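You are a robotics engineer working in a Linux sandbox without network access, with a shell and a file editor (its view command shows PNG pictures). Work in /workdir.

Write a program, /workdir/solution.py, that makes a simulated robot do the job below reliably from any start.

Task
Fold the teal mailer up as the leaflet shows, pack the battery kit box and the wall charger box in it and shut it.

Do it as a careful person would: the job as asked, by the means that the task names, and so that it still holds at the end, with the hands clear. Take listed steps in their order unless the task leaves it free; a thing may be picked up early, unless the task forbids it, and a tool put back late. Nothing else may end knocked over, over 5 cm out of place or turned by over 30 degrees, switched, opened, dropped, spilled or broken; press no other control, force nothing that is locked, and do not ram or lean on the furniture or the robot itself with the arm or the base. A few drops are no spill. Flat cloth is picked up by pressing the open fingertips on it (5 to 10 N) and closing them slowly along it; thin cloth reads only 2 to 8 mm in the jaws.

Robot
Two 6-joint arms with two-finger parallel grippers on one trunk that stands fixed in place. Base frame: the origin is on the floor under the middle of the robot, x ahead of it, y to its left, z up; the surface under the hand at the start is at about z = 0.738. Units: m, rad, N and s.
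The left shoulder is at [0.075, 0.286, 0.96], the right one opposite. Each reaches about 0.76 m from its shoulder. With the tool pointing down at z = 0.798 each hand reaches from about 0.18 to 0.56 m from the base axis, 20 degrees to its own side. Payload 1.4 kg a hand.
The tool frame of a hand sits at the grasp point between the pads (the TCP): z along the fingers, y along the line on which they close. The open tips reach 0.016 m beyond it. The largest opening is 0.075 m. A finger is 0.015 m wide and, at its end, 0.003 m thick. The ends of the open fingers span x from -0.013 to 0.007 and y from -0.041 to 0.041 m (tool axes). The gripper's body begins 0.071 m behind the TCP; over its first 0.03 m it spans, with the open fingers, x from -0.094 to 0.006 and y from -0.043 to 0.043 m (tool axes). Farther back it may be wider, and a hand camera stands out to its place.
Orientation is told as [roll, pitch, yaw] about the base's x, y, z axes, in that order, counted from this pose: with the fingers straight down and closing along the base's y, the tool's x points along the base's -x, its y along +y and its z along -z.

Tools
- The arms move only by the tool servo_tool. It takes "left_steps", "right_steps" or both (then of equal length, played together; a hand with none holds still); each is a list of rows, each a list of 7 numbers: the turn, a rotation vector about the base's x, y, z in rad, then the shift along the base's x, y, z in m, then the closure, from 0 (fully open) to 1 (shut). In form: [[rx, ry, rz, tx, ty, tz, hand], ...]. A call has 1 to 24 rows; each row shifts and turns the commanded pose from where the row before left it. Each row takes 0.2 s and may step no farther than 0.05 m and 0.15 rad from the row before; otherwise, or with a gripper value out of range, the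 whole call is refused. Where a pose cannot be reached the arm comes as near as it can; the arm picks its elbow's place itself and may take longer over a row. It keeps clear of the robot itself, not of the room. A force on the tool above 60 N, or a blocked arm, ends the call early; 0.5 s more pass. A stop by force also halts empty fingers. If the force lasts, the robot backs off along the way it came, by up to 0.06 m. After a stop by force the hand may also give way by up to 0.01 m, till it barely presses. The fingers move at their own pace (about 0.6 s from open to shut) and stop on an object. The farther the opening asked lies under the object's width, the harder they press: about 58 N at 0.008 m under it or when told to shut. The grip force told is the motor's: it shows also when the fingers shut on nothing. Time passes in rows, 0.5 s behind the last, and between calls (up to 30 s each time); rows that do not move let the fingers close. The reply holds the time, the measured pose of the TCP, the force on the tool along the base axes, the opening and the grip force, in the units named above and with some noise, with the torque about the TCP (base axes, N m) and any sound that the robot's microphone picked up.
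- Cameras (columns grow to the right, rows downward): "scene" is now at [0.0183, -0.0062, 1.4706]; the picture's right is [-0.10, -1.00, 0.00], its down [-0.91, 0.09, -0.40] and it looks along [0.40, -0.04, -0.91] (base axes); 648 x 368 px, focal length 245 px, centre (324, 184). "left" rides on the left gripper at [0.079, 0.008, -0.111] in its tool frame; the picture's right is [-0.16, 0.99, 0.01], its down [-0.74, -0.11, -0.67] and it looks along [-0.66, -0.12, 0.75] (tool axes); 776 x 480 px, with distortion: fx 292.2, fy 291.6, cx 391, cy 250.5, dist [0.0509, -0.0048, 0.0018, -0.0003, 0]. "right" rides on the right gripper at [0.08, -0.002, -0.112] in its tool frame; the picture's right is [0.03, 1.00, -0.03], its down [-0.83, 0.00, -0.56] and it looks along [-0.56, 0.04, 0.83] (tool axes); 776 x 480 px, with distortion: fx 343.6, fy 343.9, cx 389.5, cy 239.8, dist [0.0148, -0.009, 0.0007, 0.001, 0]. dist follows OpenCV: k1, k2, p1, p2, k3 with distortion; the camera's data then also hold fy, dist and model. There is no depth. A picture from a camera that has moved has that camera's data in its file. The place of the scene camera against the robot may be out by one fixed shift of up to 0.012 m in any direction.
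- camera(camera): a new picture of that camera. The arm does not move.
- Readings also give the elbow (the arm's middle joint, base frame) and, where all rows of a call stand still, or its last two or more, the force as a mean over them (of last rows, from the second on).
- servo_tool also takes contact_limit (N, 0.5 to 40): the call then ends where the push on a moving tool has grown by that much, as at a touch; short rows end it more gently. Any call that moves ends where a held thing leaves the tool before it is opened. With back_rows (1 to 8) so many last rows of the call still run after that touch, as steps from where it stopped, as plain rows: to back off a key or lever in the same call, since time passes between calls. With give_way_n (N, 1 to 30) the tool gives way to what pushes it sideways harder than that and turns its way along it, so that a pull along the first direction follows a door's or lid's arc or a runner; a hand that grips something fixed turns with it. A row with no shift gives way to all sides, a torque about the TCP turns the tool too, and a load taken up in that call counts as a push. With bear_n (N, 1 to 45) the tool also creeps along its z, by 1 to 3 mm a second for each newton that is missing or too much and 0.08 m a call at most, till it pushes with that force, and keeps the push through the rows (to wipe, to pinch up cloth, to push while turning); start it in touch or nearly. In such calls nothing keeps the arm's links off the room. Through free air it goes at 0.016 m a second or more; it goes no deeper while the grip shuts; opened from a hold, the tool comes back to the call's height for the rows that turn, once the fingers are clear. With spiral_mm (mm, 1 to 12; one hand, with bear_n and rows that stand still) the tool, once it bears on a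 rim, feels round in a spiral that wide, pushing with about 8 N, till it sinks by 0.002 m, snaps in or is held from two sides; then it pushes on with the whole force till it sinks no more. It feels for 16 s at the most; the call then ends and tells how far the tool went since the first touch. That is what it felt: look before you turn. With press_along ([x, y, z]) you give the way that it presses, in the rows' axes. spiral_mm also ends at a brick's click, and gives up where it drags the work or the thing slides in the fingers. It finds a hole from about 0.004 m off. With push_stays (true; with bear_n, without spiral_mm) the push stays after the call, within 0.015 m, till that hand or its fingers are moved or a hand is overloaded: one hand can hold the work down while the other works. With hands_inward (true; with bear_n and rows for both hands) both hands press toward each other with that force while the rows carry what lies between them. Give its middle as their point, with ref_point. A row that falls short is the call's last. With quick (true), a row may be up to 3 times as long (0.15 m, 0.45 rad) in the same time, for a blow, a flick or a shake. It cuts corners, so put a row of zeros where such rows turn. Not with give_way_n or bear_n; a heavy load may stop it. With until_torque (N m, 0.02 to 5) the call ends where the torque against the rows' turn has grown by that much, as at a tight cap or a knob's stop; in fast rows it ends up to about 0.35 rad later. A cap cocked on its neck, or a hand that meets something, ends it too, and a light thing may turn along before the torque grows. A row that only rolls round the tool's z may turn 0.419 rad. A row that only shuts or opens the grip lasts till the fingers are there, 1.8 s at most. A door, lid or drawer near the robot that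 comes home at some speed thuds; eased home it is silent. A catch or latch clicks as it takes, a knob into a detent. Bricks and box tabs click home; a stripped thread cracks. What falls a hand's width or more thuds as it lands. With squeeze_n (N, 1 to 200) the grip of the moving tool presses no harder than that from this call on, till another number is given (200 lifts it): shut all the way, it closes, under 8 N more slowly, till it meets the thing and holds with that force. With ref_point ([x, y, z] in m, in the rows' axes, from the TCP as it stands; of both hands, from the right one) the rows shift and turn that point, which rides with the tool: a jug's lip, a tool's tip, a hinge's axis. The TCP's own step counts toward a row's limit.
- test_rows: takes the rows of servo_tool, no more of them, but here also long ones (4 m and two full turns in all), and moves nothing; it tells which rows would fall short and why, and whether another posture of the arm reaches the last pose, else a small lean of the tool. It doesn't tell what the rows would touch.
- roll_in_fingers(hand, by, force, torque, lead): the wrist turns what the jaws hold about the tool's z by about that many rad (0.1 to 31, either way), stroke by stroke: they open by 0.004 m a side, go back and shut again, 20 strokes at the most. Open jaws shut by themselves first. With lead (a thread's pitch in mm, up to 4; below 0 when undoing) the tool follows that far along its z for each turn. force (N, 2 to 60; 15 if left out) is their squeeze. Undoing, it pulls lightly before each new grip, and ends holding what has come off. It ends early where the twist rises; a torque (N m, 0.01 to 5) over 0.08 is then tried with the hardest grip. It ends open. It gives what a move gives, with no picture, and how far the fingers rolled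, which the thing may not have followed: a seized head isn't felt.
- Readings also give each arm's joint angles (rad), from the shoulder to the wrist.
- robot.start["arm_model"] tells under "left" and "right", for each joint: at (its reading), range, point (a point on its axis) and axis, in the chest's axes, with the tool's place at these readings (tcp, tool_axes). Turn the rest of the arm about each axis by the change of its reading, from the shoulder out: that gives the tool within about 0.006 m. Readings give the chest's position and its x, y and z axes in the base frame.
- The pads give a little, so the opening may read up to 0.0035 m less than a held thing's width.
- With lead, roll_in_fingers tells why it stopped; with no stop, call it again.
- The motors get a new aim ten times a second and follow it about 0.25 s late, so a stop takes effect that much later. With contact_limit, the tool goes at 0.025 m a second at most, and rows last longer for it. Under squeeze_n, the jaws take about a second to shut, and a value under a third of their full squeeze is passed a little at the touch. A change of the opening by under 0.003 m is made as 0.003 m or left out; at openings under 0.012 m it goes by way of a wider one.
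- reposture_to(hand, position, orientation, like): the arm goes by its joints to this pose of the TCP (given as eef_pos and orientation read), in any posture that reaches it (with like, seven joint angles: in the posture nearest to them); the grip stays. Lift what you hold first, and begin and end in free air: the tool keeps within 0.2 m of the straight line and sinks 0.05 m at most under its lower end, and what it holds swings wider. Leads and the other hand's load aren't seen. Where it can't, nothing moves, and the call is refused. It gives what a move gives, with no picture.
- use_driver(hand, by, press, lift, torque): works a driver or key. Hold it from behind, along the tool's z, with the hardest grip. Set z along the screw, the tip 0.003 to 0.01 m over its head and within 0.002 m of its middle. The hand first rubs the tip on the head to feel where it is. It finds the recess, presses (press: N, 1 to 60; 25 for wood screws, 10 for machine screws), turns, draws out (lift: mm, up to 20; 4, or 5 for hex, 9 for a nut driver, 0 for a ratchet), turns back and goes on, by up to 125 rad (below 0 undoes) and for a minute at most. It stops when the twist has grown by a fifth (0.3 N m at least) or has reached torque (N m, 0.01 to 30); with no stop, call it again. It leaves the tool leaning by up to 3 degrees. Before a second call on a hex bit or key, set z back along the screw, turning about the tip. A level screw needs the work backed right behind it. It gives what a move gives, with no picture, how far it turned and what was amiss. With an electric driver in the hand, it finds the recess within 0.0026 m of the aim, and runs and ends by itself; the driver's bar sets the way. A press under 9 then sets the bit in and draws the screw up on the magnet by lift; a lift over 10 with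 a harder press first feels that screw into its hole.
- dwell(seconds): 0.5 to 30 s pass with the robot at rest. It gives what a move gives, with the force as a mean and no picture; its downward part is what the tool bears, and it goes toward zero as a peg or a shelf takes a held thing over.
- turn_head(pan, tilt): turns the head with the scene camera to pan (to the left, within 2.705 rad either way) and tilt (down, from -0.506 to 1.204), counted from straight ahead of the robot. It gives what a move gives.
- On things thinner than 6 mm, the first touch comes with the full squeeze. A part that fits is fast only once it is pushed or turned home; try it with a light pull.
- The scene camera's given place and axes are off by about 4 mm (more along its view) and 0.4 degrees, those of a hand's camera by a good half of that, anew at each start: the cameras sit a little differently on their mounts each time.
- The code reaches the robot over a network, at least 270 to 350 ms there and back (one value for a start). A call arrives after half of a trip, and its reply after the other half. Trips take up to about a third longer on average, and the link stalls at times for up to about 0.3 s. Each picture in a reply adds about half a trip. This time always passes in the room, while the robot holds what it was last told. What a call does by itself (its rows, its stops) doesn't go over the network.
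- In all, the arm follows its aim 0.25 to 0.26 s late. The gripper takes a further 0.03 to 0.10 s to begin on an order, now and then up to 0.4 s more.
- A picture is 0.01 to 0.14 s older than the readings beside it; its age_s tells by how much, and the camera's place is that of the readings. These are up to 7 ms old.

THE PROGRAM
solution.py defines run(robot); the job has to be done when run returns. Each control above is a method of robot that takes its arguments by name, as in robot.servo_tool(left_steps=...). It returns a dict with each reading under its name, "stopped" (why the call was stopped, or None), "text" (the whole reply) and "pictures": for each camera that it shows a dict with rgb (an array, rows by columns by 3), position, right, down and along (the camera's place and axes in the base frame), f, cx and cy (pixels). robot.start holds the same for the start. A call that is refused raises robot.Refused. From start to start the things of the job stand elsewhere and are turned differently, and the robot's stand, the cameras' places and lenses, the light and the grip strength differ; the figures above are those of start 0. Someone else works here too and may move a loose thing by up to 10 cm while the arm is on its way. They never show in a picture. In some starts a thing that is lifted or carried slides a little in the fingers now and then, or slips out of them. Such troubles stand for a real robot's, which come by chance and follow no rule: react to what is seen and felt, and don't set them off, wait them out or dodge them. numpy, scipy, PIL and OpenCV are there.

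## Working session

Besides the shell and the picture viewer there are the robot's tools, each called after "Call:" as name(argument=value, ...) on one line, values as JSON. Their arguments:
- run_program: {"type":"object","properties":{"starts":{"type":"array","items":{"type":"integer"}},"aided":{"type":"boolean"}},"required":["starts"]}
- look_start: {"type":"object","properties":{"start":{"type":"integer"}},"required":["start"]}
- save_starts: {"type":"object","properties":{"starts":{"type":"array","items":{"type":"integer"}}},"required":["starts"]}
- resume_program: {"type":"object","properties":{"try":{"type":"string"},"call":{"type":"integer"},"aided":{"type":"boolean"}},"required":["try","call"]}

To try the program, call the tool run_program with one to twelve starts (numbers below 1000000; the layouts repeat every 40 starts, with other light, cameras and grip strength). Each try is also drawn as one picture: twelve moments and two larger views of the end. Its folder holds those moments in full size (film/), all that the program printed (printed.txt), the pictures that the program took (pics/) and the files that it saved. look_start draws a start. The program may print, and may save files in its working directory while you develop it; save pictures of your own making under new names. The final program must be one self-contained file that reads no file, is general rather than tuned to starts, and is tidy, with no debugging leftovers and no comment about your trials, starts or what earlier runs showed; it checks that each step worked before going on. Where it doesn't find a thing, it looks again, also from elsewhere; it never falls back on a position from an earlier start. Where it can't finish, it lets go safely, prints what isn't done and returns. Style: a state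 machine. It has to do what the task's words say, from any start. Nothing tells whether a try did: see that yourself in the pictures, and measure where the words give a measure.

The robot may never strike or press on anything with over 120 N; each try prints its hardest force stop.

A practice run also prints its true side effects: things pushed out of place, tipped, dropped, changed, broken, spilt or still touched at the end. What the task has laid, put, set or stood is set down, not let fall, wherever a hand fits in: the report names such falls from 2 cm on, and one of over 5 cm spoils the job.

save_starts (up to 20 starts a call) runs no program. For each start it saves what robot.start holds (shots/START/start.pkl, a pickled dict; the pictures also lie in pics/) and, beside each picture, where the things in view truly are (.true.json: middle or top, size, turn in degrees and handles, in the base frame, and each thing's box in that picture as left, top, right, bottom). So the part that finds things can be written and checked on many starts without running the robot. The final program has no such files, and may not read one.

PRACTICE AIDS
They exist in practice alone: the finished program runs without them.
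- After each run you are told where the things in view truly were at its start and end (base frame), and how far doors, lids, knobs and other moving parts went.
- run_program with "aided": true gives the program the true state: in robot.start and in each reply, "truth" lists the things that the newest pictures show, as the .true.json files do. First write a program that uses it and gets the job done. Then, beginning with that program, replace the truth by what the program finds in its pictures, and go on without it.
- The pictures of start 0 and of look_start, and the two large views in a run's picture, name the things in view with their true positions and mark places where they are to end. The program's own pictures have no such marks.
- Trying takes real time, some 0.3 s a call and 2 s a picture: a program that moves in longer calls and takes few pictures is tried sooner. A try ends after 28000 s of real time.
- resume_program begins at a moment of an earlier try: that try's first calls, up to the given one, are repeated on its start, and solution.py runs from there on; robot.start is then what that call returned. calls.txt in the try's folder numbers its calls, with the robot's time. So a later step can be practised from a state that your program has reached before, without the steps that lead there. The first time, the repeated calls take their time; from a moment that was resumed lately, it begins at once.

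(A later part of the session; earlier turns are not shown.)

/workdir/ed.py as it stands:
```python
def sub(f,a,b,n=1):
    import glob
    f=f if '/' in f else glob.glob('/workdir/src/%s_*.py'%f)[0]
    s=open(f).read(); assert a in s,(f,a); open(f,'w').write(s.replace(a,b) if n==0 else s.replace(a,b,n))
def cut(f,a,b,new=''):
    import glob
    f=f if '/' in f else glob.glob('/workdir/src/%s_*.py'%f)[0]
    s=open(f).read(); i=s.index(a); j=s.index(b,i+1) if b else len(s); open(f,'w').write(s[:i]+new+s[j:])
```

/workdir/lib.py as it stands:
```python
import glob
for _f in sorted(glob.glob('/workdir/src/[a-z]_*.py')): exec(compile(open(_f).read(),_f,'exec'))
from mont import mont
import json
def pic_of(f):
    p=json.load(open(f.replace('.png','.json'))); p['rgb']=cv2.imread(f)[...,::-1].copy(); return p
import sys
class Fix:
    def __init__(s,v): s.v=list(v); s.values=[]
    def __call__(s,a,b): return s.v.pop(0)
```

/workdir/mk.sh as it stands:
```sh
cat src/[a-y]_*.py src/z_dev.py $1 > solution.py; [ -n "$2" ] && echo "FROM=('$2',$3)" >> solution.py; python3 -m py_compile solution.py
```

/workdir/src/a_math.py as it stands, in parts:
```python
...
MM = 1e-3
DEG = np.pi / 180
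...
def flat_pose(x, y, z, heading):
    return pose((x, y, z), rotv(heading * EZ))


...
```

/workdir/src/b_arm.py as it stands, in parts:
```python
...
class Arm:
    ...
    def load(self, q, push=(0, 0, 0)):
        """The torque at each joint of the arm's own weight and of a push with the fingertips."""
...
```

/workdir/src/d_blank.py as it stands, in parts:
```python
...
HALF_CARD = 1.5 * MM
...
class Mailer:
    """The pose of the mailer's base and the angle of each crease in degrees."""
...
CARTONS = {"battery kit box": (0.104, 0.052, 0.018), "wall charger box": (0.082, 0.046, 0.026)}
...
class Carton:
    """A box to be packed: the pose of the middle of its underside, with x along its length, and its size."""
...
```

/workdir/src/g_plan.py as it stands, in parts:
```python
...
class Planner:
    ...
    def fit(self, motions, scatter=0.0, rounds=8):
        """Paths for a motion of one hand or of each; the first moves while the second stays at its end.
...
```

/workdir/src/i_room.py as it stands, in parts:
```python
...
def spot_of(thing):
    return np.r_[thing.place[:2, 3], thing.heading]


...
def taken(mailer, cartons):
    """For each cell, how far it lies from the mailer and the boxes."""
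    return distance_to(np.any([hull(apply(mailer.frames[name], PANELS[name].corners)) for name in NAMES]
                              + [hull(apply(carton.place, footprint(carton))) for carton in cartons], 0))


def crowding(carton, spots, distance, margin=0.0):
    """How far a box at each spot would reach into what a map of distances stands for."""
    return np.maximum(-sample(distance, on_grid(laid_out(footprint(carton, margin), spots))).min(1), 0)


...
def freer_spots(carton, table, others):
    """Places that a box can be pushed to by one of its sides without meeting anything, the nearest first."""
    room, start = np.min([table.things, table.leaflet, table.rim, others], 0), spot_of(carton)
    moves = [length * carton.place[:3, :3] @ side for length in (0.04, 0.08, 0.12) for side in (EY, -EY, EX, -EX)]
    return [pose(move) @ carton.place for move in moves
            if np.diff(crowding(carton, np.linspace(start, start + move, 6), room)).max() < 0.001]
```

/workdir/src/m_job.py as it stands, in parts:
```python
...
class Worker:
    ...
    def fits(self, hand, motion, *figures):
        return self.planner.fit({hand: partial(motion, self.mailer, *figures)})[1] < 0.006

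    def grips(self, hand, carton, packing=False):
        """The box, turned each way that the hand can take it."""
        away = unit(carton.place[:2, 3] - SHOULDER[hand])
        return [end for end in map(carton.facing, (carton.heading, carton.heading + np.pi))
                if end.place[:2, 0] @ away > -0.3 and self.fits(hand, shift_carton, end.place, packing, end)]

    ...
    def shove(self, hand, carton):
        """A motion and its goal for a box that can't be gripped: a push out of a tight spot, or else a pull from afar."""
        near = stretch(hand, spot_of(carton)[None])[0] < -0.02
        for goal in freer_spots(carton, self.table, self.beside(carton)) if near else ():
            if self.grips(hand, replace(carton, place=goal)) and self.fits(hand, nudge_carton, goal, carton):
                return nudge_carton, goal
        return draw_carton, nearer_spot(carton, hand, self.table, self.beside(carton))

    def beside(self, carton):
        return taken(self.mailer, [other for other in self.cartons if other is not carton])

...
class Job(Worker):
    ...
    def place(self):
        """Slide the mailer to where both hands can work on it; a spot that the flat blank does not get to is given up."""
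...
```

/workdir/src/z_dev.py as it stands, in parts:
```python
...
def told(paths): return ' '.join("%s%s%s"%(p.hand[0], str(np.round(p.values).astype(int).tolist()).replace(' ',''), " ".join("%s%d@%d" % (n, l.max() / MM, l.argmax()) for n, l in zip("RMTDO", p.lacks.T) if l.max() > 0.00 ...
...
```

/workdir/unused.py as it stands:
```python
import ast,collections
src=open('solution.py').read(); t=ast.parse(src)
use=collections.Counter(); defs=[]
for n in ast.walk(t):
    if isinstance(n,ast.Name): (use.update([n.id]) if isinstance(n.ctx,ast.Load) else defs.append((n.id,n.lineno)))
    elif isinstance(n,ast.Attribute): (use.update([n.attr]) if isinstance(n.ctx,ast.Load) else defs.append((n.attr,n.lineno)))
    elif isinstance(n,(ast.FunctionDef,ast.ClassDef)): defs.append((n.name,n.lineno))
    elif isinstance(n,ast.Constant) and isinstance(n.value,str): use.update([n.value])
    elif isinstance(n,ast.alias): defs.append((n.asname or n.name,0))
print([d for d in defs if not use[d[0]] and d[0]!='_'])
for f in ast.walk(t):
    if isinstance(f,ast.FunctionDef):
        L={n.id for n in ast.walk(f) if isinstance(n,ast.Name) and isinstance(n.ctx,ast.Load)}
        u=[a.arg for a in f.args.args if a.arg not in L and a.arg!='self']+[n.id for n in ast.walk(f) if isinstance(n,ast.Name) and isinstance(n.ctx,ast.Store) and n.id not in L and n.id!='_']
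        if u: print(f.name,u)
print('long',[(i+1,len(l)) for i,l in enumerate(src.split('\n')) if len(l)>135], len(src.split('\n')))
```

```bash
cd /workdir && cat > t5.py <<'E'
import os; os.environ['OMP_NUM_THREADS']=os.environ['OPENBLAS_NUM_THREADS']='1'
from sp import *
from multiprocessing import Pool
A=ck('200_start164',530).mailer.angles
def one(run):
    j=load('tmp/j_%s.pkl'%run); T=j.table; R=np.random.default_rng(1); out=[run]; t=time.time(); n_ok=0
    for a in j.arms.values(): a.goal_q=a.q=a.rest
    j.mailer=Mailer(flat_pose(.42,.07,T.z+HALF_CARD,0),A)
    while time.time()-t<15:
        for n in CARTONS: j.things.pop(n,None)
        n=list(CARTONS)[R.integers(2)]
        c=Carton(n,flat_pose(R.uniform(.2,.42),R.uniform(-.55,.0),T.z,R.uniform(-1.57,1.57)),np.array(CARTONS[n]))
        if crowding(c,[spot_of(c)],np.min([T.things,T.leaflet,T.rim,taken(j.mailer,[])],0))[0]>0: continue
        j.things[n]=c
        if j.grips('right',c): n_ok+=1; continue
        mo,g=j.shove('right',c); p,l,_=j.planner.fit({'right':partial(mo,j.mailer,g,c)})
        out.append('  %s %s/%.0f %s by %s lack %.0f %s'%(n[0],fm(c.place[:2,3]),c.heading/DEG,mo.__name__,fm(g[:2,3]-c.place[:2,3]),l/MM,told(p) if l>.006 else ''))
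    return '\n'.join(out)+'\n  fine %d'%n_ok
if __name__=='__main__':
    with Pool(2) as p:
        for r in p.map(one,['206_start203','206_start205','206_start211','205_start199'],1): print(r)
E
time python3 t5.py
```

```text
206_start203
  b 307,-11/83 nudge_carton by -10,-79 lack 4 
  w 306,-58/-14 nudge_carton by -10,-39 lack -4 
  b 269,-233/85 nudge_carton by 4,40 lack -15 
  w 417,-133/-25 nudge_carton by -17,-36 lack -0 
  w 299,-23/82 nudge_carton by -6,-40 lack 1 
  b 292,-290/54 nudge_carton by -24,-32 lack -1 
  w 249,-458/75 draw_carton by -30,20 lack 111 r[50]R23@5 D110@7 O4@2
  w 322,-41/-90 nudge_carton by -40,-0 lack 5 
  b 264,-121/-86 draw_carton by -30,-10 lack 90 r[51]R12@5 D89@7 O11@2
  w 247,-453/-77 nudge_carton by -9,39 lack 0 
  b 408,-108/-39 nudge_carton by 62,-50 lack 1 
  b 392,-72/-7 draw_carton by -10,-30 lack 14 r[48]M14@2
  b 357,-70/-41 draw_carton by -20,-30 lack 14 r[48]M14@2
  fine 47
206_start205
  b 307,-11/83 nudge_carton by -5,-40 lack 1 
  w 306,-58/-14 nudge_carton by -10,-39 lack 1 
  w 417,-133/-25 nudge_carton by -17,-36 lack -2 
  w 299,-23/82 nudge_carton by -6,-40 lack 1 
  w 322,-41/-90 nudge_carton by 0,-40 lack 1 
  b 408,-108/-39 nudge_carton by 62,-50 lack -5 
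  b 392,-72/-7 draw_carton by -10,-30 lack 14 r[48]M14@2
  b 357,-70/-41 nudge_carton by -53,-60 lack 6 
  b 324,-34/-87 nudge_carton by 5,-80 lack 1 
  w 410,-96/-9 nudge_carton by -6,-40 lack -2 
  fine 53
206_start211
  b 307,-11/83 nudge_carton by -5,-40 lack 1 
  w 306,-58/-14 nudge_carton by -19,-78 lack -8 
  w 417,-133/-25 nudge_carton by -17,-36 lack 1 
  w 299,-23/82 nudge_carton by -6,-40 lack 1 
  w 322,-41/-90 nudge_carton by 0,-40 lack 1 
  b 264,-121/-86 nudge_carton by 3,-40 lack 1 
  b 229,-370/80 nudge_carton by 39,-7 lack -3 
  b 408,-108/-39 nudge_carton by -25,-31 lack -0 
  b 392,-72/-7 draw_carton by -10,-30 lack 14 r[48]M14@2
  b 357,-70/-41 draw_carton by -20,-30 lack 14 r[48]M14@2
  b 324,-34/-87 nudge_carton by 7,-120 lack 1 
  fine 137
205_start199
  b 307,-11/83 nudge_carton by -5,-40 lack 1 
  w 377,-445/-75 nudge_carton by -10,39 lack 0 
  w 306,-58/-14 nudge_carton by -10,-39 lack 6 
  b 391,-202/56 nudge_carton by -33,22 lack 2 
  w 417,-133/-25 nudge_carton by -17,-36 lack 0 
  w 299,-23/82 nudge_carton by -6,-40 lack 1 
  w 322,-41/-90 nudge_carton by 0,-40 lack 1 
  b 408,-108/-39 draw_carton by -20,-30 lack 1 
  b 392,-72/-7 draw_carton by -10,-30 lack 14 r[48]M14@2 O4@5
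  b 357,-70/-41 nudge_carton by -53,-60 lack 6 
  fine 140
real	0m30.678s
user	1m0.429s
sys	0m0.071s
```

```bash
cd /workdir && python3 - <<'E'
from ed import sub
sub('m','''    def fits(self, hand, motion, *figures):
        return self.planner.fit({hand: partial(motion, self.mailer, *figures)})[1] < 0.006
''','''    def fits(self, hand, motion, *figures, limit=0.006):
        return self.planner.fit({hand: partial(motion, self.mailer, *figures)})[1] < limit
''')
sub('m','''        for goal in freer_spots(carton, self.table, self.beside(carton)) if near else ():
            if self.grips(hand, replace(carton, place=goal)) and self.fits(hand, nudge_carton, goal, carton):
''','''        for limit, goal in product((0.006, 0.014), freer_spots(carton, self.table, self.beside(carton)) if near else ()):
            if self.grips(hand, replace(carton, place=goal)) and self.fits(hand, nudge_carton, goal, carton, limit=limit):
''')
E
python3 unused.py; echo "MOST=10" > exp/m10.py; sh mk.sh exp/m10.py
```

```text
[('run', 2808), ('__call__', 1247)]
steady ['stop']
skim ['stop']
check_pinch ['stop']
press_lightly ['stop']
long [] 2812
```

Call:
run_program(starts=[205,203,157,158,162,167,155,139,207,142], aided=true)

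```text
start 205: the program ran to its end; ended at 1726 s after 758 calls; force stops 0; side effects: none; picture: runs/207_start205/film.png
truly, at the start (base frame, m): teal mailer middle [0.388, 0.237, 0.735], turned -88.0 degrees; battery kit box middle [0.305, -0.188, 0.743], turned 89.0 degrees; teal mailer inside top [0.392, 0.237, 0.736], turned -88.0 degrees; wall charger box middle [0.553, -0.145, 0.746], turned -173.0 degrees; teal mailer front wall middle [0.287, 0.233, 0.735], turned to 0.0 degrees (shut 90.0, open 0.0); teal mailer left outer wall middle [0.384, 0.38, 0.735], turned to 0.0 degrees (shut 90.0, open 0.0); lens ring middle [0.497, -0.469, 0.749], turned -83.0 degrees; teal mailer back wall middle [0.489, 0.24, 0.735], turned to -0.0 degrees (shut 90.0, open 0.0); lens ring middle [0.49, -0.418, 0.749], turned -83.0 degrees; teal mailer left front ear middle [0.284, 0.368, 0.735], turned to -0.0 degrees (shut 90.0, open 0.0); teal mailer left wall top middle [0.382, 0.418, 0.735], turned to 0.0 degrees (shut 90.0, open 0.0); teal mailer left back ear middle [0.483, 0.375, 0.735], turned to 0.0 degrees (shut 90.0, open 0.0); camera module middle [0.483, -0.354, 0.751], turned -83.0 degrees; loudspeaker middle [0.546, -0.467, 0.751], turned -83.0 degrees; sim reader middle [0.538, -0.41, 0.751], turned -83.0 degrees; teal mailer left inner wall middle [0.381, 0.455, 0.735], turned to 0.0 degrees (shut 90.0, open 0.0)
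truly, at the end (base frame, m): yellow cloth middle [0.357, 0.647, 0.752], its own corners [[0.439, 0.668, 0.74], [0.394, 0.601, 0.736], [0.274, 0.617, 0.734], [0.307, 0.755, 0.736]], 29% lying open; lens ring middle [0.497, -0.469, 0.749], turned -83.0 degrees; lens ring middle [0.49, -0.418, 0.749], turned -83.0 degrees; camera module middle [0.483, -0.354, 0.751], turned -83.0 degrees; loudspeaker middle [0.546, -0.467, 0.751], turned -83.0 degrees; camera module middle [0.476, -0.303, 0.751], turned -83.0 degrees; sim reader middle [0.538, -0.41, 0.751], turned -83.0 degrees; vibration motor middle [0.531, -0.35, 0.751], turned -83.0 degrees; teal mailer left wall top middle [0.402, 0.179, 0.804], turned to 92.0 degrees (shut 90.0, open 0.0); parts carrier middle [0.547, -0.385, 0.742], turned -83.0 degrees; earpiece middle [0.525, -0.297, 0.751], turned -83.0 degrees; teal mailer left outer wall middle [0.402, 0.183, 0.77], turned to 89.6 degrees (shut 90.0, open 0.0); teal mailer left inner wall middle [0.402, 0.176, 0.77], turned to 88.3 degrees (shut 90.0, open 0.0); teal mailer left lid wing middle [0.402, 0.172, 0.776], turned to 88.2 degrees (shut 90.0, open 0.0); charging coil middle [0.613, -0.475, 0.749], turned -83.0 degrees; phone battery pack middle [0.603, -0.395, 0.752], turned -83.0 degrees
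truly, parts that move: teal mailer front wall turns from 90 (shut) to 0 (open) degrees: 0 at the start, 0 to 144.5 on the way, 89.3 at the end; teal mailer left outer wall turns from 90 (shut) to 0 (open) degrees: 0 at the start, -1 to 91.6 on the way, 89.6 at the end; teal mailer back wall turns from 90 (shut) to 0 (open) degrees: -0 at the start, -0 to 145 on the way, 91 at the end; teal mailer left front ear turns from 90 (shut) to 0 (open) degrees: -0 at the start, -15.3 to 158 on the way, 89.6 at the end; teal mailer left wall top turns from 90 (shut) to 0 (open) degrees: 0 at the start, -0.4 to 94.1 on the way, 92 at the end; teal mailer left back ear turns from 90 (shut) to 0 (open) degrees: 0 at the start, -16 to 156.3 on the way, 89.6 at the end; teal mailer left inner wall turns from 90 (shut) to 0 (open) degrees: 0 at the start, 0 to 111.8 on the way, 88.3 at the end; teal mailer right outer wall turns from 90 (shut) to 0 (open) degrees: 0 at the start, -5.9 to 90.4 on the way, 89.6 at the end

start 203: the program ran to its end; ended at 1743 s after 813 calls; force stops 0; side effects: none; picture: runs/207_start203/film.png
truly, at the start (base frame, m): teal mailer middle [0.421, 0.124, 0.732], turned -131.0 degrees; battery kit box middle [0.324, -0.155, 0.739], turned -22.0 degrees; teal mailer inside top [0.424, 0.122, 0.734], turned -131.0 degrees; wall charger box middle [0.501, -0.213, 0.743], turned -34.0 degrees; lens ring middle [0.348, -0.483, 0.746], turned -102.0 degrees; camera module middle [0.361, -0.423, 0.748], turned -102.0 degrees; lens ring middle [0.338, -0.53, 0.746], turned -102.0 degrees; camera module middle [0.371, -0.376, 0.748], turned -102.0 degrees; sim reader middle [0.4, -0.492, 0.747], turned -102.0 degrees;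 loudspeaker middle [0.388, -0.545, 0.747], turned -102.0 degrees; vibration motor middle [0.412, -0.436, 0.747], turned -102.0 degrees; parts carrier middle [0.416, -0.473, 0.739], turned -102.0 degrees; earpiece middle [0.422, -0.387, 0.747], turned -102.0 degrees; phone battery pack middle [0.47, -0.501, 0.748], turned -102.0 degrees; charging port board middle [0.483, -0.441, 0.747], turned -102.0 degrees; charging coil middle [0.454, -0.575, 0.745], turned -102.0 degrees
truly, at the end (base frame, m): lens ring middle [0.338, -0.53, 0.746], turned -102.0 degrees; lens ring middle [0.348, -0.483, 0.746], turned -102.0 degrees; camera module middle [0.361, -0.423, 0.748], turned -102.0 degrees; loudspeaker middle [0.388, -0.545, 0.747], turned -102.0 degrees; sim reader middle [0.4, -0.492, 0.747], turned -102.0 degrees; vibration motor middle [0.412, -0.436, 0.747], turned -102.0 degrees; camera module middle [0.371, -0.376, 0.748], turned -102.0 degrees; parts carrier middle [0.416, -0.473, 0.739], turned -102.0 degrees; earpiece middle [0.422, -0.387, 0.747], turned -102.0 degrees; phone battery pack middle [0.47, -0.501, 0.748], turned -102.0 degrees; charging coil middle [0.454, -0.575, 0.745], turned -102.0 degrees; charging port board middle [0.483, -0.441, 0.747], turned -102.0 degrees; yellow cloth middle [0.495, 0.595, 0.749], its own corners [[0.58, 0.596, 0.737], [0.522, 0.541, 0.733], [0.408, 0.586, 0.732], [0.471, 0.712, 0.733]], 29% lying open; logic board middle [0.493, -0.392, 0.747], turned -102.0 degrees; teal mailer left wall top middle [0.418, 0.184, 0.801], turned to 93.3 degrees (shut 90.0, open 0.0); teal mailer left outer wall middle [0.418, 0.188, 0.767], turned to 89.6 degrees (shut 90.0, open 0.0)
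truly, parts that move: teal mailer front wall turns from 90 (shut) to 0 (open) degrees: 0 at the start, 0 to 144.6 on the way, 89.3 at the end; teal mailer left front ear turns from 90 (shut) to 0 (open) degrees: -0 at the start, -14.4 to 157.5 on the way, 89.6 at the end; teal mailer left outer wall turns from 90 (shut) to 0 (open) degrees: 0 at the start, -2.3 to 92.2 on the way, 89.6 at the end; teal mailer right front ear turns from 90 (shut) to 0 (open) degrees: -0 at the start, -14.9 to 158.2 on the way, 89.6 at the end; teal mailer back wall turns from 90 (shut) to 0 (open) degrees: -0 at the start, -0 to 144.3 on the way, 91 at the end; teal mailer right outer wall turns from 90 (shut) to 0 (open) degrees: 0 at the start, -2.8 to 90.4 on the way, 89.6 at the end; teal mailer left wall top turns from 90 (shut) to 0 (open) degrees: 0 at the start, -0.4 to 94.7 on the way, 93.3 at the end; teal mailer left inner wall turns from 90 (shut) to 0 (open) degrees: 0 at the start, 0 to 110.5 on the way, 87.1 at the end

start 157: the program ran to its end; ended at 1586 s after 710 calls; force stops 0; side effects: none; picture: runs/207_start157/film.png
truly, at the start (base frame, m): teal mailer middle [0.38, 0.199, 0.749], turned -46.0 degrees; battery kit box middle [0.652, 0.108, 0.756], turned -69.0 degrees; teal mailer inside top [0.383, 0.202, 0.75], turned -46.0 degrees; wall charger box middle [0.375, -0.105, 0.759], turned 154.0 degrees; teal mailer left outer wall middle [0.281, 0.302, 0.749], turned to 0.0 degrees (shut 90.0, open 0.0); teal mailer left back ear middle [0.359, 0.366, 0.749], turned to 0.0 degrees (shut 90.0, open 0.0); teal mailer left wall top middle [0.255, 0.33, 0.749], turned to 0.0 degrees (shut 90.0, open 0.0); teal mailer left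 inner wall middle [0.229, 0.357, 0.749], turned to 0.0 degrees (shut 90.0, open 0.0); teal mailer right front ear middle [0.402, 0.033, 0.749], turned to -0.0 degrees (shut 90.0, open 0.0); teal mailer left front ear middle [0.215, 0.228, 0.749], turned to -0.0 degrees (shut 90.0, open 0.0); teal mailer back wall middle [0.453, 0.269, 0.749], turned to -0.0 degrees (shut 90.0, open 0.0); teal mailer front wall middle [0.308, 0.129, 0.749], turned to 0.0 degrees (shut 90.0, open 0.0); teal mailer left lid wing middle [0.441, 0.427, 0.749], turned to 0.0 degrees (shut 90.0, open 0.0); teal mailer lid middle [0.525, 0.338, 0.749], turned to -0.0 degrees (shut 90.0, open 0.0); teal mailer right outer wall middle [0.479, 0.096, 0.749], turned to 0.0 degrees (shut 90.0, open 0.0); teal mailer right wall top middle [0.506, 0.069, 0.749], turned to 0.0 degrees (shut 90.0, open 0.0)
truly, at the end (base frame, m): yellow cloth middle [0.289, 0.671, 0.765], its own corners [[0.366, 0.706, 0.753], [0.334, 0.632, 0.75], [0.212, 0.627, 0.748], [0.221, 0.769, 0.75]], 29% lying open; teal mailer left wall top middle [0.399, 0.187, 0.818], turned to 91.2 degrees (shut 90.0, open 0.0); lens ring middle [0.572, -0.404, 0.763], turned -80.0 degrees; teal mailer left outer wall middle [0.399, 0.19, 0.783], turned to 89.6 degrees (shut 90.0, open 0.0); lens ring middle [0.563, -0.353, 0.763], turned -80.0 degrees; teal mailer left inner wall middle [0.399, 0.183, 0.783], turned to 89.2 degrees (shut 90.0, open 0.0); teal mailer left lid wing middle [0.399, 0.179, 0.789], turned to 88.1 degrees (shut 90.0, open 0.0); camera module middle [0.552, -0.29, 0.766], turned -80.0 degrees; white tray middle [0.553, 0.71, 0.761], turned -127.0 degrees; loudspeaker middle [0.62, -0.4, 0.765], turned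 -80.0 degrees; sim reader middle [0.61, -0.343, 0.765], turned -80.0 degrees; camera module middle [0.542, -0.239, 0.766], turned -80.0 degrees
truly, parts that move: teal mailer left outer wall turns from 90 (shut) to 0 (open) degrees: 0 at the start, -2.8 to 92.3 on the way, 89.6 at the end; teal mailer left back ear turns from 90 (shut) to 0 (open) degrees: 0 at the start, -11.3 to 157.8 on the way, 89.6 at the end; teal mailer left wall top turns from 90 (shut) to 0 (open) degrees: 0 at the start, -0.4 to 94.1 on the way, 91.2 at the end; teal mailer left inner wall turns from 90 (shut) to 0 (open) degrees: 0 at the start, 0 to 111.5 on the way, 89.2 at the end; teal mailer right front ear turns from 90 (shut) to 0 (open) degrees: -0 at the start, -10.3 to 158 on the way, 89.6 at the end; teal mailer left front ear turns from 90 (shut) to 0 (open) degrees: -0 at the start, -10.3 to 157.9 on the way, 89.6 at the end; teal mailer back wall turns from 90 (shut) to 0 (open) degrees: -0 at the start, -0 to 104.7 on the way, 91 at the end; teal mailer front wall turns from 90 (shut) to 0 (open) degrees: 0 at the start, 0 to 142.4 on the way, 89.3 at the end

start 158: the program ran to its end; ended at 1690 s after 754 calls; force stops 0; side effects: none; picture: runs/207_start158/film.png
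truly, at the start (base frame, m): teal mailer middle [0.353, 0.156, 0.743], turned -83.0 degrees; battery kit box middle [0.324, -0.204, 0.751], turned -27.0 degrees; teal mailer inside top [0.357, 0.156, 0.744], turned -83.0 degrees; wall charger box middle [0.548, -0.177, 0.754], turned 137.0 degrees; teal mailer back wall middle [0.453, 0.169, 0.743], turned to -0.0 degrees (shut 90.0, open 0.0); teal mailer front wall middle [0.253, 0.143, 0.743], turned to 0.0 degrees (shut 90.0, open 0.0); teal mailer left outer wall middle [0.334, 0.298, 0.743], turned to 0.0 degrees (shut 90.0, open 0.0); teal mailer left back ear middle [0.434, 0.303, 0.743], turned to 0.0 degrees (shut 90.0, open 0.0); teal mailer left front ear middle [0.236, 0.277, 0.743], turned to -0.0 degrees (shut 90.0, open 0.0); lens ring middle [0.506, -0.51, 0.756], turned -81.0 degrees; lens ring middle [0.498, -0.462, 0.756], turned -81.0 degrees; teal mailer left wall top middle [0.329, 0.335, 0.743], turned to 0.0 degrees (shut 90.0, open 0.0); teal mailer right outer wall middle [0.371, 0.014, 0.743], turned to 0.0 degrees (shut 90.0, open 0.0); teal mailer right back ear middle [0.469, 0.035, 0.743], turned to 0.0 degrees (shut 90.0, open 0.0); teal mailer right front ear middle [0.271, 0.009, 0.743], turned to -0.0 degrees (shut 90.0, open 0.0); teal mailer left inner wall middle [0.324, 0.372, 0.743], turned to 0.0 degrees (shut 90.0, open 0.0)
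truly, at the end (base frame, m): yellow cloth middle [0.26, 0.596, 0.76], its own corners [[0.339, 0.627, 0.748], [0.302, 0.555, 0.744], [0.181, 0.557, 0.742], [0.198, 0.698, 0.744]], 29% lying open; lens ring middle [0.498, -0.462, 0.756], turned -81.0 degrees; lens ring middle [0.506, -0.51, 0.756], turned -81.0 degrees; camera module middle [0.488, -0.402, 0.759], turned -81.0 degrees; camera module middle [0.48, -0.354, 0.759], turned -81.0 degrees; sim reader middle [0.55, -0.451, 0.758], turned -81.0 degrees; loudspeaker middle [0.559, -0.505, 0.758], turned -81.0 degrees; vibration motor middle [0.541, -0.396, 0.758], turned -81.0 degrees; earpiece middle [0.532, -0.346, 0.758], turned -81.0 degrees; white tray middle [0.534, 0.651, 0.754], turned -83.0 degrees; parts carrier middle [0.558, -0.428, 0.749], turned -81.0 degrees; teal mailer left wall top middle [0.401, 0.17, 0.812], turned to 90.1 degrees (shut 90.0, open 0.0); teal mailer left outer wall middle [0.401, 0.173, 0.777], turned to 89.6 degrees (shut 90.0, open 0.0); teal mailer left inner wall middle [0.401, 0.166, 0.778], turned to 89.3 degrees (shut 90.0, open 0.0); teal mailer left lid wing middle [0.401, 0.162, 0.783], turned to 89.1 degrees (shut 90.0, open 0.0); phone battery pack middle [0.619, -0.434, 0.758], turned -81.0 degrees
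truly, parts that move: teal mailer back wall turns from 90 (shut) to 0 (open) degrees: -0 at the start, -0 to 145.5 on the way, 91 at the end; teal mailer front wall turns from 90 (shut) to 0 (open) degrees: 0 at the start, 0 to 145.8 on the way, 89.3 at the end; teal mailer left outer wall turns from 90 (shut) to 0 (open) degrees: 0 at the start, -3.1 to 90.8 on the way, 89.6 at the end; teal mailer left back ear turns from 90 (shut) to 0 (open) degrees: 0 at the start, -16.6 to 157.7 on the way, 89.6 at the end; teal mailer left front ear turns from 90 (shut) to 0 (open) degrees: -0 at the start, -18.7 to 157.6 on the way, 89.6 at the end; teal mailer left wall top turns from 90 (shut) to 0 (open) degrees: 0 at the start, -0.3 to 94 on the way, 90.1 at the end; teal mailer right outer wall turns from 90 (shut) to 0 (open) degrees: 0 at the start, -2.6 to 90.4 on the way, 89.7 at the end; teal mailer right back ear turns from 90 (shut) to 0 (open) degrees: 0 at the start, -16.7 to 156.3 on the way, 89.6 at the end

start 162: the program ran to its end; ended at 1588 s after 687 calls; force stops 0; side effects: none; picture: runs/207_start162/film.png
truly, at the start (base frame, m): teal mailer middle [0.398, 0.146, 0.751], turned -84.0 degrees; battery kit box middle [0.638, -0.102, 0.758], turned -115.0 degrees; teal mailer inside top [0.402, 0.147, 0.752], turned -84.0 degrees; wall charger box middle [0.327, -0.211, 0.763], turned 118.0 degrees; teal mailer front wall middle [0.298, 0.136, 0.751], turned to 0.0 degrees (shut 90.0, open 0.0); teal mailer right front ear middle [0.313, 0.002, 0.751], turned to -0.0 degrees (shut 90.0, open 0.0); teal mailer left front ear middle [0.285, 0.27, 0.751], turned to -0.0 degrees (shut 90.0, open 0.0); teal mailer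 right outer wall middle [0.413, 0.004, 0.751], turned to 0.0 degrees (shut 90.0, open 0.0); teal mailer left outer wall middle [0.383, 0.288, 0.751], turned to 0.0 degrees (shut 90.0, open 0.0); teal mailer back wall middle [0.499, 0.157, 0.751], turned to -0.0 degrees (shut 90.0, open 0.0); teal mailer right wall top middle [0.417, -0.034, 0.751], turned to 0.0 degrees (shut 90.0, open 0.0); teal mailer left wall top middle [0.38, 0.326, 0.751], turned to 0.0 degrees (shut 90.0, open 0.0); lens ring middle [0.494, -0.43, 0.765], turned -92.0 degrees; lens ring middle [0.492, -0.475, 0.765], turned -92.0 degrees; camera module middle [0.496, -0.373, 0.768], turned -92.0 degrees; teal mailer right back ear middle [0.511, 0.022, 0.751], turned to 0.0 degrees (shut 90.0, open 0.0)
truly, at the end (base frame, m): yellow cloth middle [0.294, 0.633, 0.768], its own corners [[0.373, 0.662, 0.755], [0.336, 0.591, 0.752], [0.214, 0.595, 0.75], [0.233, 0.735, 0.752]], 29% lying open; lens ring middle [0.492, -0.475, 0.765], turned -92.0 degrees; lens ring middle [0.494, -0.43, 0.765], turned -92.0 degrees; camera module middle [0.496, -0.373, 0.768], turned -92.0 degrees; loudspeaker middle [0.541, -0.48, 0.767], turned -92.0 degrees; camera module middle [0.498, -0.328, 0.768], turned -92.0 degrees; sim reader middle [0.543, -0.43, 0.767], turned -92.0 degrees; vibration motor middle [0.544, -0.377, 0.767], turned -92.0 degrees; parts carrier middle [0.554, -0.409, 0.758], turned -92.0 degrees; white tray middle [0.541, 0.643, 0.762], turned -26.0 degrees; earpiece middle [0.546, -0.33, 0.767], turned -92.0 degrees; teal mailer left wall top middle [0.423, 0.175, 0.82], turned to 90.4 degrees (shut 90.0, open 0.0); teal mailer left outer wall middle [0.422, 0.179, 0.785], turned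 to 89.6 degrees (shut 90.0, open 0.0); charging coil middle [0.605, -0.497, 0.765], turned -92.0 degrees; teal mailer left inner wall middle [0.423, 0.171, 0.786], turned to 89.0 degrees (shut 90.0, open 0.0); teal mailer left lid wing middle [0.424, 0.167, 0.791], turned to 89.1 degrees (shut 90.0, open 0.0)
truly, parts that move: teal mailer front wall turns from 90 (shut) to 0 (open) degrees: 0 at the start, 0 to 145.6 on the way, 89.3 at the end; teal mailer right front ear turns from 90 (shut) to 0 (open) degrees: -0 at the start, -19.6 to 157.5 on the way, 89.6 at the end; teal mailer left front ear turns from 90 (shut) to 0 (open) degrees: -0 at the start, -19.6 to 157.3 on the way, 89.6 at the end; teal mailer right outer wall turns from 90 (shut) to 0 (open) degrees: 0 at the start, -0.9 to 90.4 on the way, 89.6 at the end; teal mailer left outer wall turns from 90 (shut) to 0 (open) degrees: 0 at the start, -1.8 to 91.7 on the way, 89.6 at the end; teal mailer back wall turns from 90 (shut) to 0 (open) degrees: -0 at the start, -0 to 103.2 on the way, 91.1 at the end; teal mailer right wall top turns from 90 (shut) to 0 (open) degrees: 0 at the start, -0.3 to 99.4 on the way, 93.5 at the end; teal mailer left wall top turns from 90 (shut) to 0 (open) degrees: 0 at the start, -0.4 to 98.5 on the way, 90.4 at the end

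start 167: the program ran to its end; ended at 1492 s after 705 calls; force stops 0; side effects: none; picture: runs/207_start167/film.png
truly, at the start (base frame, m): teal mailer middle [0.438, 0.148, 0.75], turned -71.0 degrees; battery kit box middle [0.616, -0.101, 0.757], turned 77.0 degrees; teal mailer inside top [0.442, 0.149, 0.751], turned -71.0 degrees; wall charger box middle [0.403, -0.141, 0.761], turned -179.0 degrees; teal mailer right front ear middle [0.387, -0.012, 0.75], turned to -0.0 degrees (shut 90.0, open 0.0); teal mailer front wall middle [0.343, 0.115, 0.75], turned to 0.0 degrees (shut 90.0, open 0.0); teal mailer left front ear middle [0.3, 0.243, 0.75], turned to -0.0 degrees (shut 90.0, open 0.0); teal mailer left outer wall middle [0.392, 0.283, 0.75], turned to 0.0 degrees (shut 90.0, open 0.0); teal mailer right wall top middle [0.497, -0.023, 0.75], turned to 0.0 degrees (shut 90.0, open 0.0); teal mailer right inner wall middle [0.509, -0.059, 0.75], turned to 0.0 degrees (shut 90.0, open 0.0); teal mailer right outer wall middle [0.484, 0.012, 0.75], turned to 0.0 degrees (shut 90.0, open 0.0); teal mailer left wall top middle [0.38, 0.319, 0.75], turned to 0.0 degrees (shut 90.0, open 0.0); camera module middle [0.485, -0.263, 0.765], turned -91.0 degrees; teal mailer left inner wall middle [0.368, 0.354, 0.75], turned to 0.0 degrees (shut 90.0, open 0.0); camera module middle [0.484, -0.314, 0.765], turned -91.0 degrees; earpiece middle [0.539, -0.264, 0.765], turned -91.0 degrees
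truly, at the end (base frame, m): yellow cloth middle [0.417, 0.679, 0.767], its own corners [[0.5, 0.699, 0.755], [0.454, 0.633, 0.751], [0.334, 0.651, 0.749], [0.369, 0.788, 0.751]], 29% lying open; lens ring middle [0.482, -0.429, 0.763], turned -91.0 degrees; lens ring middle [0.483, -0.378, 0.763], turned -91.0 degrees; loudspeaker middle [0.537, -0.434, 0.765], turned -91.0 degrees; camera module middle [0.484, -0.314, 0.765], turned -91.0 degrees; sim reader middle [0.538, -0.376, 0.765], turned -91.0 degrees; camera module middle [0.485, -0.263, 0.765], turned -91.0 degrees; vibration motor middle [0.538, -0.317, 0.764], turned -91.0 degrees; parts carrier middle [0.551, -0.353, 0.756], turned -91.0 degrees; teal mailer left wall top middle [0.456, 0.178, 0.819], turned to 88.6 degrees (shut 90.0, open 0.0); charging coil middle [0.61, -0.451, 0.762], turned -91.0 degrees; teal mailer left outer wall middle [0.456, 0.181, 0.785], turned to 89.6 degrees (shut 90.0, open 0.0); teal mailer left inner wall middle [0.456, 0.174, 0.785], turned to 90.8 degrees (shut 90.0, open 0.0); teal mailer left lid wing middle [0.457, 0.17, 0.791], turned to 89.1 degrees (shut 90.0, open 0.0); earpiece middle [0.539, -0.264, 0.765], turned -91.0 degrees; phone battery pack middle [0.611, -0.371, 0.765], turned -91.0 degrees
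truly, parts that move: teal mailer right front ear turns from 90 (shut) to 0 (open) degrees: -0 at the start, -18.6 to 158.4 on the way, 89.6 at the end; teal mailer front wall turns from 90 (shut) to 0 (open) degrees: 0 at the start, 0 to 145.2 on the way, 89.2 at the end; teal mailer left front ear turns from 90 (shut) to 0 (open) degrees: -0 at the start, -18.6 to 157.5 on the way, 89.6 at the end; teal mailer left outer wall turns from 90 (shut) to 0 (open) degrees: 0 at the start, -5 to 92.3 on the way, 89.6 at the end; teal mailer right wall top turns from 90 (shut) to 0 (open) degrees: 0 at the start, -0.3 to 98.6 on the way, 87 at the end; teal mailer right inner wall turns from 90 (shut) to 0 (open) degrees: 0 at the start, 0 to 111.4 on the way, 93.4 at the end; teal mailer right outer wall turns from 90 (shut) to 0 (open) degrees: 0 at the start, -0.9 to 90.4 on the way, 89.6 at the end; teal mailer left wall top turns from 90 (shut) to 0 (open) degrees: 0 at the start, -0.4 to 93.6 on the way, 88.6 at the end

start 155: the program ran to its end; ended at 1569 s after 684 calls; force stops 1, the hardest at 60 N; side effects: none; picture: runs/207_start155/film.png
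truly, at the start (base frame, m): teal mailer middle [0.415, 0.032, 0.749], turned -93.0 degrees; battery kit box middle [0.621, -0.221, 0.756], turned -160.0 degrees; teal mailer inside top [0.419, 0.032, 0.75], turned -93.0 degrees; wall charger box middle [0.401, -0.259, 0.761], turned 163.0 degrees; lens ring middle [0.442, -0.538, 0.763], turned -106.0 degrees; lens ring middle [0.455, -0.491, 0.763], turned -106.0 degrees; loudspeaker middle [0.493, -0.557, 0.764], turned -106.0 degrees; yellow cloth middle [0.463, 0.563, 0.766], its own corners [[0.547, 0.576, 0.753], [0.496, 0.514, 0.75], [0.377, 0.542, 0.748], [0.424, 0.676, 0.75]], 29% lying open; sim reader middle [0.509, -0.504, 0.765], turned -106.0 degrees; teal mailer left inner wall middle [0.428, 0.25, 0.749], turned to 0.0 degrees (shut 90.0, open 0.0); vibration motor middle [0.524, -0.449, 0.765], turned -106.0 degrees; parts carrier middle [0.527, -0.486, 0.755], turned -106.0 degrees; teal mailer left wall top middle [0.426, 0.213, 0.749], turned to 0.0 degrees (shut 90.0, open 0.0); teal mailer left front ear middle [0.324, 0.173, 0.749], turned to -0.0 degrees (shut 90.0, open 0.0); charging coil middle [0.56, -0.592, 0.762], turned -106.0 degrees; teal mailer left outer wall middle [0.424, 0.175, 0.749], turned to 0.0 degrees (shut 90.0, open 0.0)
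truly, at the end (base frame, m): lens ring middle [0.442, -0.538, 0.763], turned -106.0 degrees; lens ring middle [0.455, -0.491, 0.763], turned -106.0 degrees; yellow cloth middle [0.463, 0.563, 0.765], its own corners [[0.546, 0.577, 0.753], [0.497, 0.514, 0.75], [0.377, 0.542, 0.748], [0.422, 0.676, 0.75]], 29% lying open; camera module middle [0.472, -0.432, 0.765], turned -106.0 degrees; loudspeaker middle [0.493, -0.557, 0.764], turned -106.0 degrees; sim reader middle [0.509, -0.504, 0.765], turned -106.0 degrees; camera module middle [0.485, -0.385, 0.765], turned -106.0 degrees; vibration motor middle [0.524, -0.449, 0.765], turned -106.0 degrees; parts carrier middle [0.527, -0.486, 0.755], turned -106.0 degrees; earpiece middle [0.538, -0.4, 0.765], turned -106.0 degrees; charging coil middle [0.56, -0.592, 0.762], turned -106.0 degrees; phone battery pack middle [0.581, -0.519, 0.765], turned -106.0 degrees; teal mailer left wall top middle [0.401, 0.172, 0.818], turned to 86.9 degrees (shut 90.0, open 0.0); charging port board middle [0.599, -0.459, 0.764], turned -106.0 degrees; teal mailer left outer wall middle [0.401, 0.175, 0.783], turned to 89.7 degrees (shut 90.0, open 0.0); teal mailer left inner wall middle [0.401, 0.169, 0.784], turned to 93.5 degrees (shut 90.0, open 0.0)
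truly, parts that move: teal mailer left inner wall turns from 90 (shut) to 0 (open) degrees: 0 at the start, 0 to 123.3 on the way, 93.5 at the end; teal mailer left wall top turns from 90 (shut) to 0 (open) degrees: 0 at the start, -0.5 to 91.1 on the way, 86.9 at the end; teal mailer left front ear turns from 90 (shut) to 0 (open) degrees: -0 at the start, -22.8 to 157.5 on the way, 89.6 at the end; teal mailer left outer wall turns from 90 (shut) to 0 (open) degrees: 0 at the start, -1.7 to 92.3 on the way, 89.7 at the end; teal mailer front wall turns from 90 (shut) to 0 (open) degrees: 0 at the start, 0 to 146.7 on the way, 89.3 at the end; teal mailer back wall turns from 90 (shut) to 0 (open) degrees: -0 at the start, -0 to 103.4 on the way, 91.1 at the end; teal mailer left back ear turns from 90 (shut) to 0 (open) degrees: 0 at the start, -30.2 to 157.6 on the way, 89.6 at the end; teal mailer right front ear turns from 90 (shut) to 0 (open) degrees: -0 at the start, -22.8 to 158.3 on the way, 89.6 at the end

start 139: the program ran to its end; ended at 1613 s after 720 calls; force stops 0; side effects: none; picture: runs/207_start139/film.png
truly, at the start (base frame, m): teal mailer middle [0.287, 0.159, 0.75], turned -110.0 degrees; battery kit box middle [0.52, -0.09, 0.758], turned -6.0 degrees; teal mailer inside top [0.29, 0.158, 0.752], turned -110.0 degrees; wall charger box middle [0.439, -0.169, 0.763], turned 2.0 degrees; lens ring middle [0.363, -0.462, 0.764], turned -115.0 degrees; lens ring middle [0.382, -0.422, 0.764], turned -115.0 degrees; camera module middle [0.405, -0.372, 0.766], turned -115.0 degrees; loudspeaker middle [0.41, -0.488, 0.765], turned -115.0 degrees; sim reader middle [0.432, -0.443, 0.765], turned -115.0 degrees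; teal mailer front wall middle [0.192, 0.194, 0.75], turned to 0.0 degrees (shut 90.0, open 0.0); teal mailer back wall middle [0.382, 0.124, 0.75], turned to 0.0 degrees (shut 90.0, open 0.0); camera module middle [0.424, -0.331, 0.766], turned -115.0 degrees; vibration motor middle [0.453, -0.396, 0.766], turned -115.0 degrees; teal mailer left outer wall middle [0.337, 0.293, 0.75], turned to 0.0 degrees (shut 90.0, open 0.0); parts carrier middle [0.451, -0.43, 0.757], turned -115.0 degrees; teal mailer right outer wall middle [0.237, 0.025, 0.75], turned to 0.0 degrees (shut 90.0, open 0.0)
truly, at the end (base frame, m): lens ring middle [0.363, -0.462, 0.764], turned -115.0 degrees; lens ring middle [0.382, -0.422, 0.764], turned -115.0 degrees; yellow cloth middle [0.33, 0.622, 0.767], its own corners [[0.413, 0.639, 0.755], [0.365, 0.575, 0.751], [0.245, 0.597, 0.75], [0.285, 0.733, 0.752]], 29% lying open; loudspeaker middle [0.41, -0.488, 0.765], turned -115.0 degrees; sim reader middle [0.432, -0.443, 0.765], turned -115.0 degrees; camera module middle [0.405, -0.372, 0.766], turned -115.0 degrees; vibration motor middle [0.453, -0.396, 0.766], turned -115.0 degrees; parts carrier middle [0.451, -0.43, 0.757], turned -115.0 degrees; charging coil middle [0.47, -0.532, 0.763], turned -115.0 degrees; camera module middle [0.424, -0.331, 0.766], turned -115.0 degrees; phone battery pack middle [0.5, -0.469, 0.766], turned -115.0 degrees; earpiece middle [0.473, -0.354, 0.766], turned -115.0 degrees; charging port board middle [0.524, -0.417, 0.765], turned -115.0 degrees; logic board middle [0.543, -0.376, 0.765], turned -115.0 degrees; white tray middle [0.586, 0.634, 0.762], turned -95.0 degrees; teal mailer right wall top middle [0.415, -0.112, 0.819], turned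 to 91.7 degrees (shut 90.0, open 0.0)
truly, parts that move: teal mailer front wall turns from 90 (shut) to 0 (open) degrees: 0 at the start, 0 to 148.8 on the way, 89.3 at the end; teal mailer back wall turns from 90 (shut) to 0 (open) degrees: 0 at the start, 0 to 151.8 on the way, 91 at the end; teal mailer left outer wall turns from 90 (shut) to 0 (open) degrees: 0 at the start, -2.9 to 90.4 on the way, 89.6 at the end; teal mailer right outer wall turns from 90 (shut) to 0 (open) degrees: 0 at the start, -2.3 to 90.4 on the way, 89.6 at the end; teal mailer left inner wall turns from 90 (shut) to 0 (open) degrees: 0 at the start, 0 to 111 on the way, 86.8 at the end; teal mailer left front ear turns from 90 (shut) to 0 (open) degrees: -0 at the start, -27.9 to 157.8 on the way, 89.6 at the end; teal mailer left wall top turns from 90 (shut) to 0 (open) degrees: 0 at the start, -0.4 to 97.9 on the way, 93.6 at the end; teal mailer left back ear turns from 90 (shut) to 0 (open) degrees: 0 at the start, -38.4 to 162.8 on the way, 89.6 at the end

start 207: the program ran to its end; ended at 1632 s after 774 calls; force stops 0; side effects: none; picture: runs/207_start207/film.png
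truly, at the start (base frame, m): teal mailer middle [0.438, 0.148, 0.75], turned -71.0 degrees; battery kit box middle [0.616, -0.101, 0.757], turned 77.0 degrees; teal mailer inside top [0.442, 0.149, 0.751], turned -71.0 degrees; wall charger box middle [0.403, -0.141, 0.761], turned -179.0 degrees; teal mailer left front ear middle [0.3, 0.243, 0.75], turned to -0.0 degrees (shut 90.0, open 0.0); teal mailer left outer wall middle [0.392, 0.283, 0.75], turned to 0.0 degrees (shut 90.0, open 0.0); teal mailer front wall middle [0.343, 0.115, 0.75], turned to 0.0 degrees (shut 90.0, open 0.0); teal mailer right front ear middle [0.387, -0.012, 0.75], turned to -0.0 degrees (shut 90.0, open 0.0); teal mailer left wall top middle [0.38, 0.319, 0.75], turned to 0.0 degrees (shut 90.0, open 0.0); teal mailer left inner wall middle [0.368, 0.354, 0.75], turned to 0.0 degrees (shut 90.0, open 0.0); teal mailer left back ear middle [0.489, 0.308, 0.75], turned to 0.0 degrees (shut 90.0, open 0.0); teal mailer right wall top middle [0.497, -0.023, 0.75], turned to 0.0 degrees (shut 90.0, open 0.0); teal mailer right inner wall middle [0.509, -0.059, 0.75], turned to 0.0 degrees (shut 90.0, open 0.0); teal mailer right outer wall middle [0.484, 0.012, 0.75], turned to 0.0 degrees (shut 90.0, open 0.0); teal mailer back wall middle [0.534, 0.181, 0.75], turned to -0.0 degrees (shut 90.0, open 0.0); camera module middle [0.485, -0.263, 0.765], turned -91.0 degrees
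truly, at the end (base frame, m): yellow cloth middle [0.417, 0.679, 0.767], its own corners [[0.5, 0.699, 0.755], [0.454, 0.633, 0.751], [0.334, 0.651, 0.749], [0.369, 0.788, 0.751]], 29% lying open; lens ring middle [0.482, -0.429, 0.763], turned -91.0 degrees; lens ring middle [0.483, -0.378, 0.763], turned -91.0 degrees; loudspeaker middle [0.537, -0.434, 0.765], turned -91.0 degrees; camera module middle [0.484, -0.314, 0.765], turned -91.0 degrees; sim reader middle [0.538, -0.376, 0.765], turned -91.0 degrees; teal mailer left wall top middle [0.399, 0.174, 0.819], turned to 93.3 degrees (shut 90.0, open 0.0); camera module middle [0.485, -0.263, 0.765], turned -91.0 degrees; teal mailer left outer wall middle [0.399, 0.177, 0.785], turned to 89.6 degrees (shut 90.0, open 0.0); vibration motor middle [0.538, -0.317, 0.764], turned -91.0 degrees; parts carrier middle [0.551, -0.353, 0.756], turned -91.0 degrees; teal mailer left inner wall middle [0.399, 0.17, 0.784], turned to 87.1 degrees (shut 90.0, open 0.0); teal mailer left lid wing middle [0.399, 0.166, 0.791], turned to 88.1 degrees (shut 90.0, open 0.0); charging coil middle [0.61, -0.451, 0.762], turned -91.0 degrees; earpiece middle [0.539, -0.264, 0.765], turned -91.0 degrees; phone battery pack middle [0.611, -0.371, 0.765], turned -91.0 degrees
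truly, parts that move: teal mailer left front ear turns from 90 (shut) to 0 (open) degrees: -0 at the start, -22.8 to 157.5 on the way, 89.6 at the end; teal mailer left outer wall turns from 90 (shut) to 0 (open) degrees: 0 at the start, -4.8 to 90.8 on the way, 89.6 at the end; teal mailer front wall turns from 90 (shut) to 0 (open) degrees: 0 at the start, 0 to 147 on the way, 89.3 at the end; teal mailer right front ear turns from 90 (shut) to 0 (open) degrees: -0 at the start, -24 to 157.8 on the way, 89.6 at the end; teal mailer left wall top turns from 90 (shut) to 0 (open) degrees: 0 at the start, -0.4 to 94.8 on the way, 93.3 at the end; teal mailer left inner wall turns from 90 (shut) to 0 (open) degrees: 0 at the start, 0 to 110.6 on the way, 87.1 at the end; teal mailer left back ear turns from 90 (shut) to 0 (open) degrees: 0 at the start, -30.2 to 165.8 on the way, 89.6 at the end; teal mailer right wall top turns from 90 (shut) to 0 (open) degrees: 0 at the start, -0.4 to 86.5 on the way, 85.2 at the end

start 142: the program ran to its end; ended at 1647 s after 729 calls; force stops 0; side effects: none; picture: runs/207_start142/film.png
truly, at the start (base frame, m): teal mailer middle [0.297, 0.146, 0.734], turned -73.0 degrees; battery kit box middle [0.577, -0.004, 0.741], turned -49.0 degrees; teal mailer inside top [0.301, 0.148, 0.735], turned -73.0 degrees; wall charger box middle [0.45, -0.093, 0.745], turned 87.0 degrees; teal mailer left outer wall middle [0.256, 0.283, 0.734], turned to 0.0 degrees (shut 90.0, open 0.0); teal mailer left back ear middle [0.353, 0.304, 0.734], turned to 0.0 degrees (shut 90.0, open 0.0); teal mailer back wall middle [0.394, 0.176, 0.734], turned to 0.0 degrees (shut 90.0, open 0.0); teal mailer left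 wall top middle [0.245, 0.319, 0.734], turned to 0.0 degrees (shut 90.0, open 0.0); teal mailer left inner wall middle [0.234, 0.355, 0.734], turned to 0.0 degrees (shut 90.0, open 0.0); teal mailer left lid wing middle [0.454, 0.322, 0.734], turned to 0.0 degrees (shut 90.0, open 0.0); teal mailer front wall middle [0.201, 0.117, 0.734], turned to 0.0 degrees (shut 90.0, open 0.0); lens ring middle [0.466, -0.38, 0.748], turned -81.0 degrees; teal mailer lid middle [0.489, 0.204, 0.734], turned to 0.0 degrees (shut 90.0, open 0.0); lens ring middle [0.458, -0.332, 0.748], turned -81.0 degrees; camera module middle [0.449, -0.273, 0.75], turned -81.0 degrees; loudspeaker middle [0.515, -0.377, 0.75], turned -81.0 degrees
truly, at the end (base frame, m): yellow cloth middle [0.241, 0.699, 0.751], its own corners [[0.319, 0.732, 0.738], [0.284, 0.66, 0.735], [0.163, 0.659, 0.733], [0.177, 0.8, 0.735]], 29% lying open; lens ring middle [0.466, -0.38, 0.748], turned -81.0 degrees; lens ring middle [0.458, -0.332, 0.748], turned -81.0 degrees; loudspeaker middle [0.515, -0.377, 0.75], turned -81.0 degrees; camera module middle [0.449, -0.273, 0.75], turned -81.0 degrees; sim reader middle [0.507, -0.323, 0.75], turned -81.0 degrees; teal mailer left wall top middle [0.41, 0.189, 0.803], turned to 90.1 degrees (shut 90.0, open 0.0); teal mailer left outer wall middle [0.41, 0.192, 0.768], turned to 89.6 degrees (shut 90.0, open 0.0); camera module middle [0.442, -0.226, 0.75], turned -81.0 degrees; vibration motor middle [0.498, -0.268, 0.75], turned -81.0 degrees; parts carrier middle [0.515, -0.3, 0.74], turned -81.0 degrees; teal mailer left inner wall middle [0.41, 0.185, 0.769], turned to 89.4 degrees (shut 90.0, open 0.0); teal mailer left lid wing middle [0.411, 0.181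, 0.774], turned to 89.1 degrees (shut 90.0, open 0.0); charging coil middle [0.583, -0.382, 0.748], turned -81.0 degrees; earpiece middle [0.491, -0.218, 0.75], turned -81.0 degrees; phone battery pack middle [0.571, -0.307, 0.75], turned -81.0 degrees
truly, parts that move: teal mailer left outer wall turns from 90 (shut) to 0 (open) degrees: 0 at the start, -3 to 90.8 on the way, 89.6 at the end; teal mailer left back ear turns from 90 (shut) to 0 (open) degrees: 0 at the start, -26.8 to 157.9 on the way, 89.6 at the end; teal mailer back wall turns from 90 (shut) to 0 (open) degrees: 0 at the start, 0 to 102.9 on the way, 91 at the end; teal mailer left wall top turns from 90 (shut) to 0 (open) degrees: 0 at the start, -0.5 to 97.4 on the way, 90.1 at the end; teal mailer left inner wall turns from 90 (shut) to 0 (open) degrees: 0 at the start, -0.1 to 109 on the way, 89.4 at the end; teal mailer left lid wing turns from 90 (shut) to 0 (open) degrees: 0 at the start, 0 to 107.6 on the way, 89.1 at the end; teal mailer front wall turns from 90 (shut) to 0 (open) degrees: 0 at the start, 0 to 147.3 on the way, 89.3 at the end; teal mailer lid turns from 90 (shut) to 0 (open) degrees: 0 at the start, -5.8 to 91.1 on the way, 91 at the end
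```

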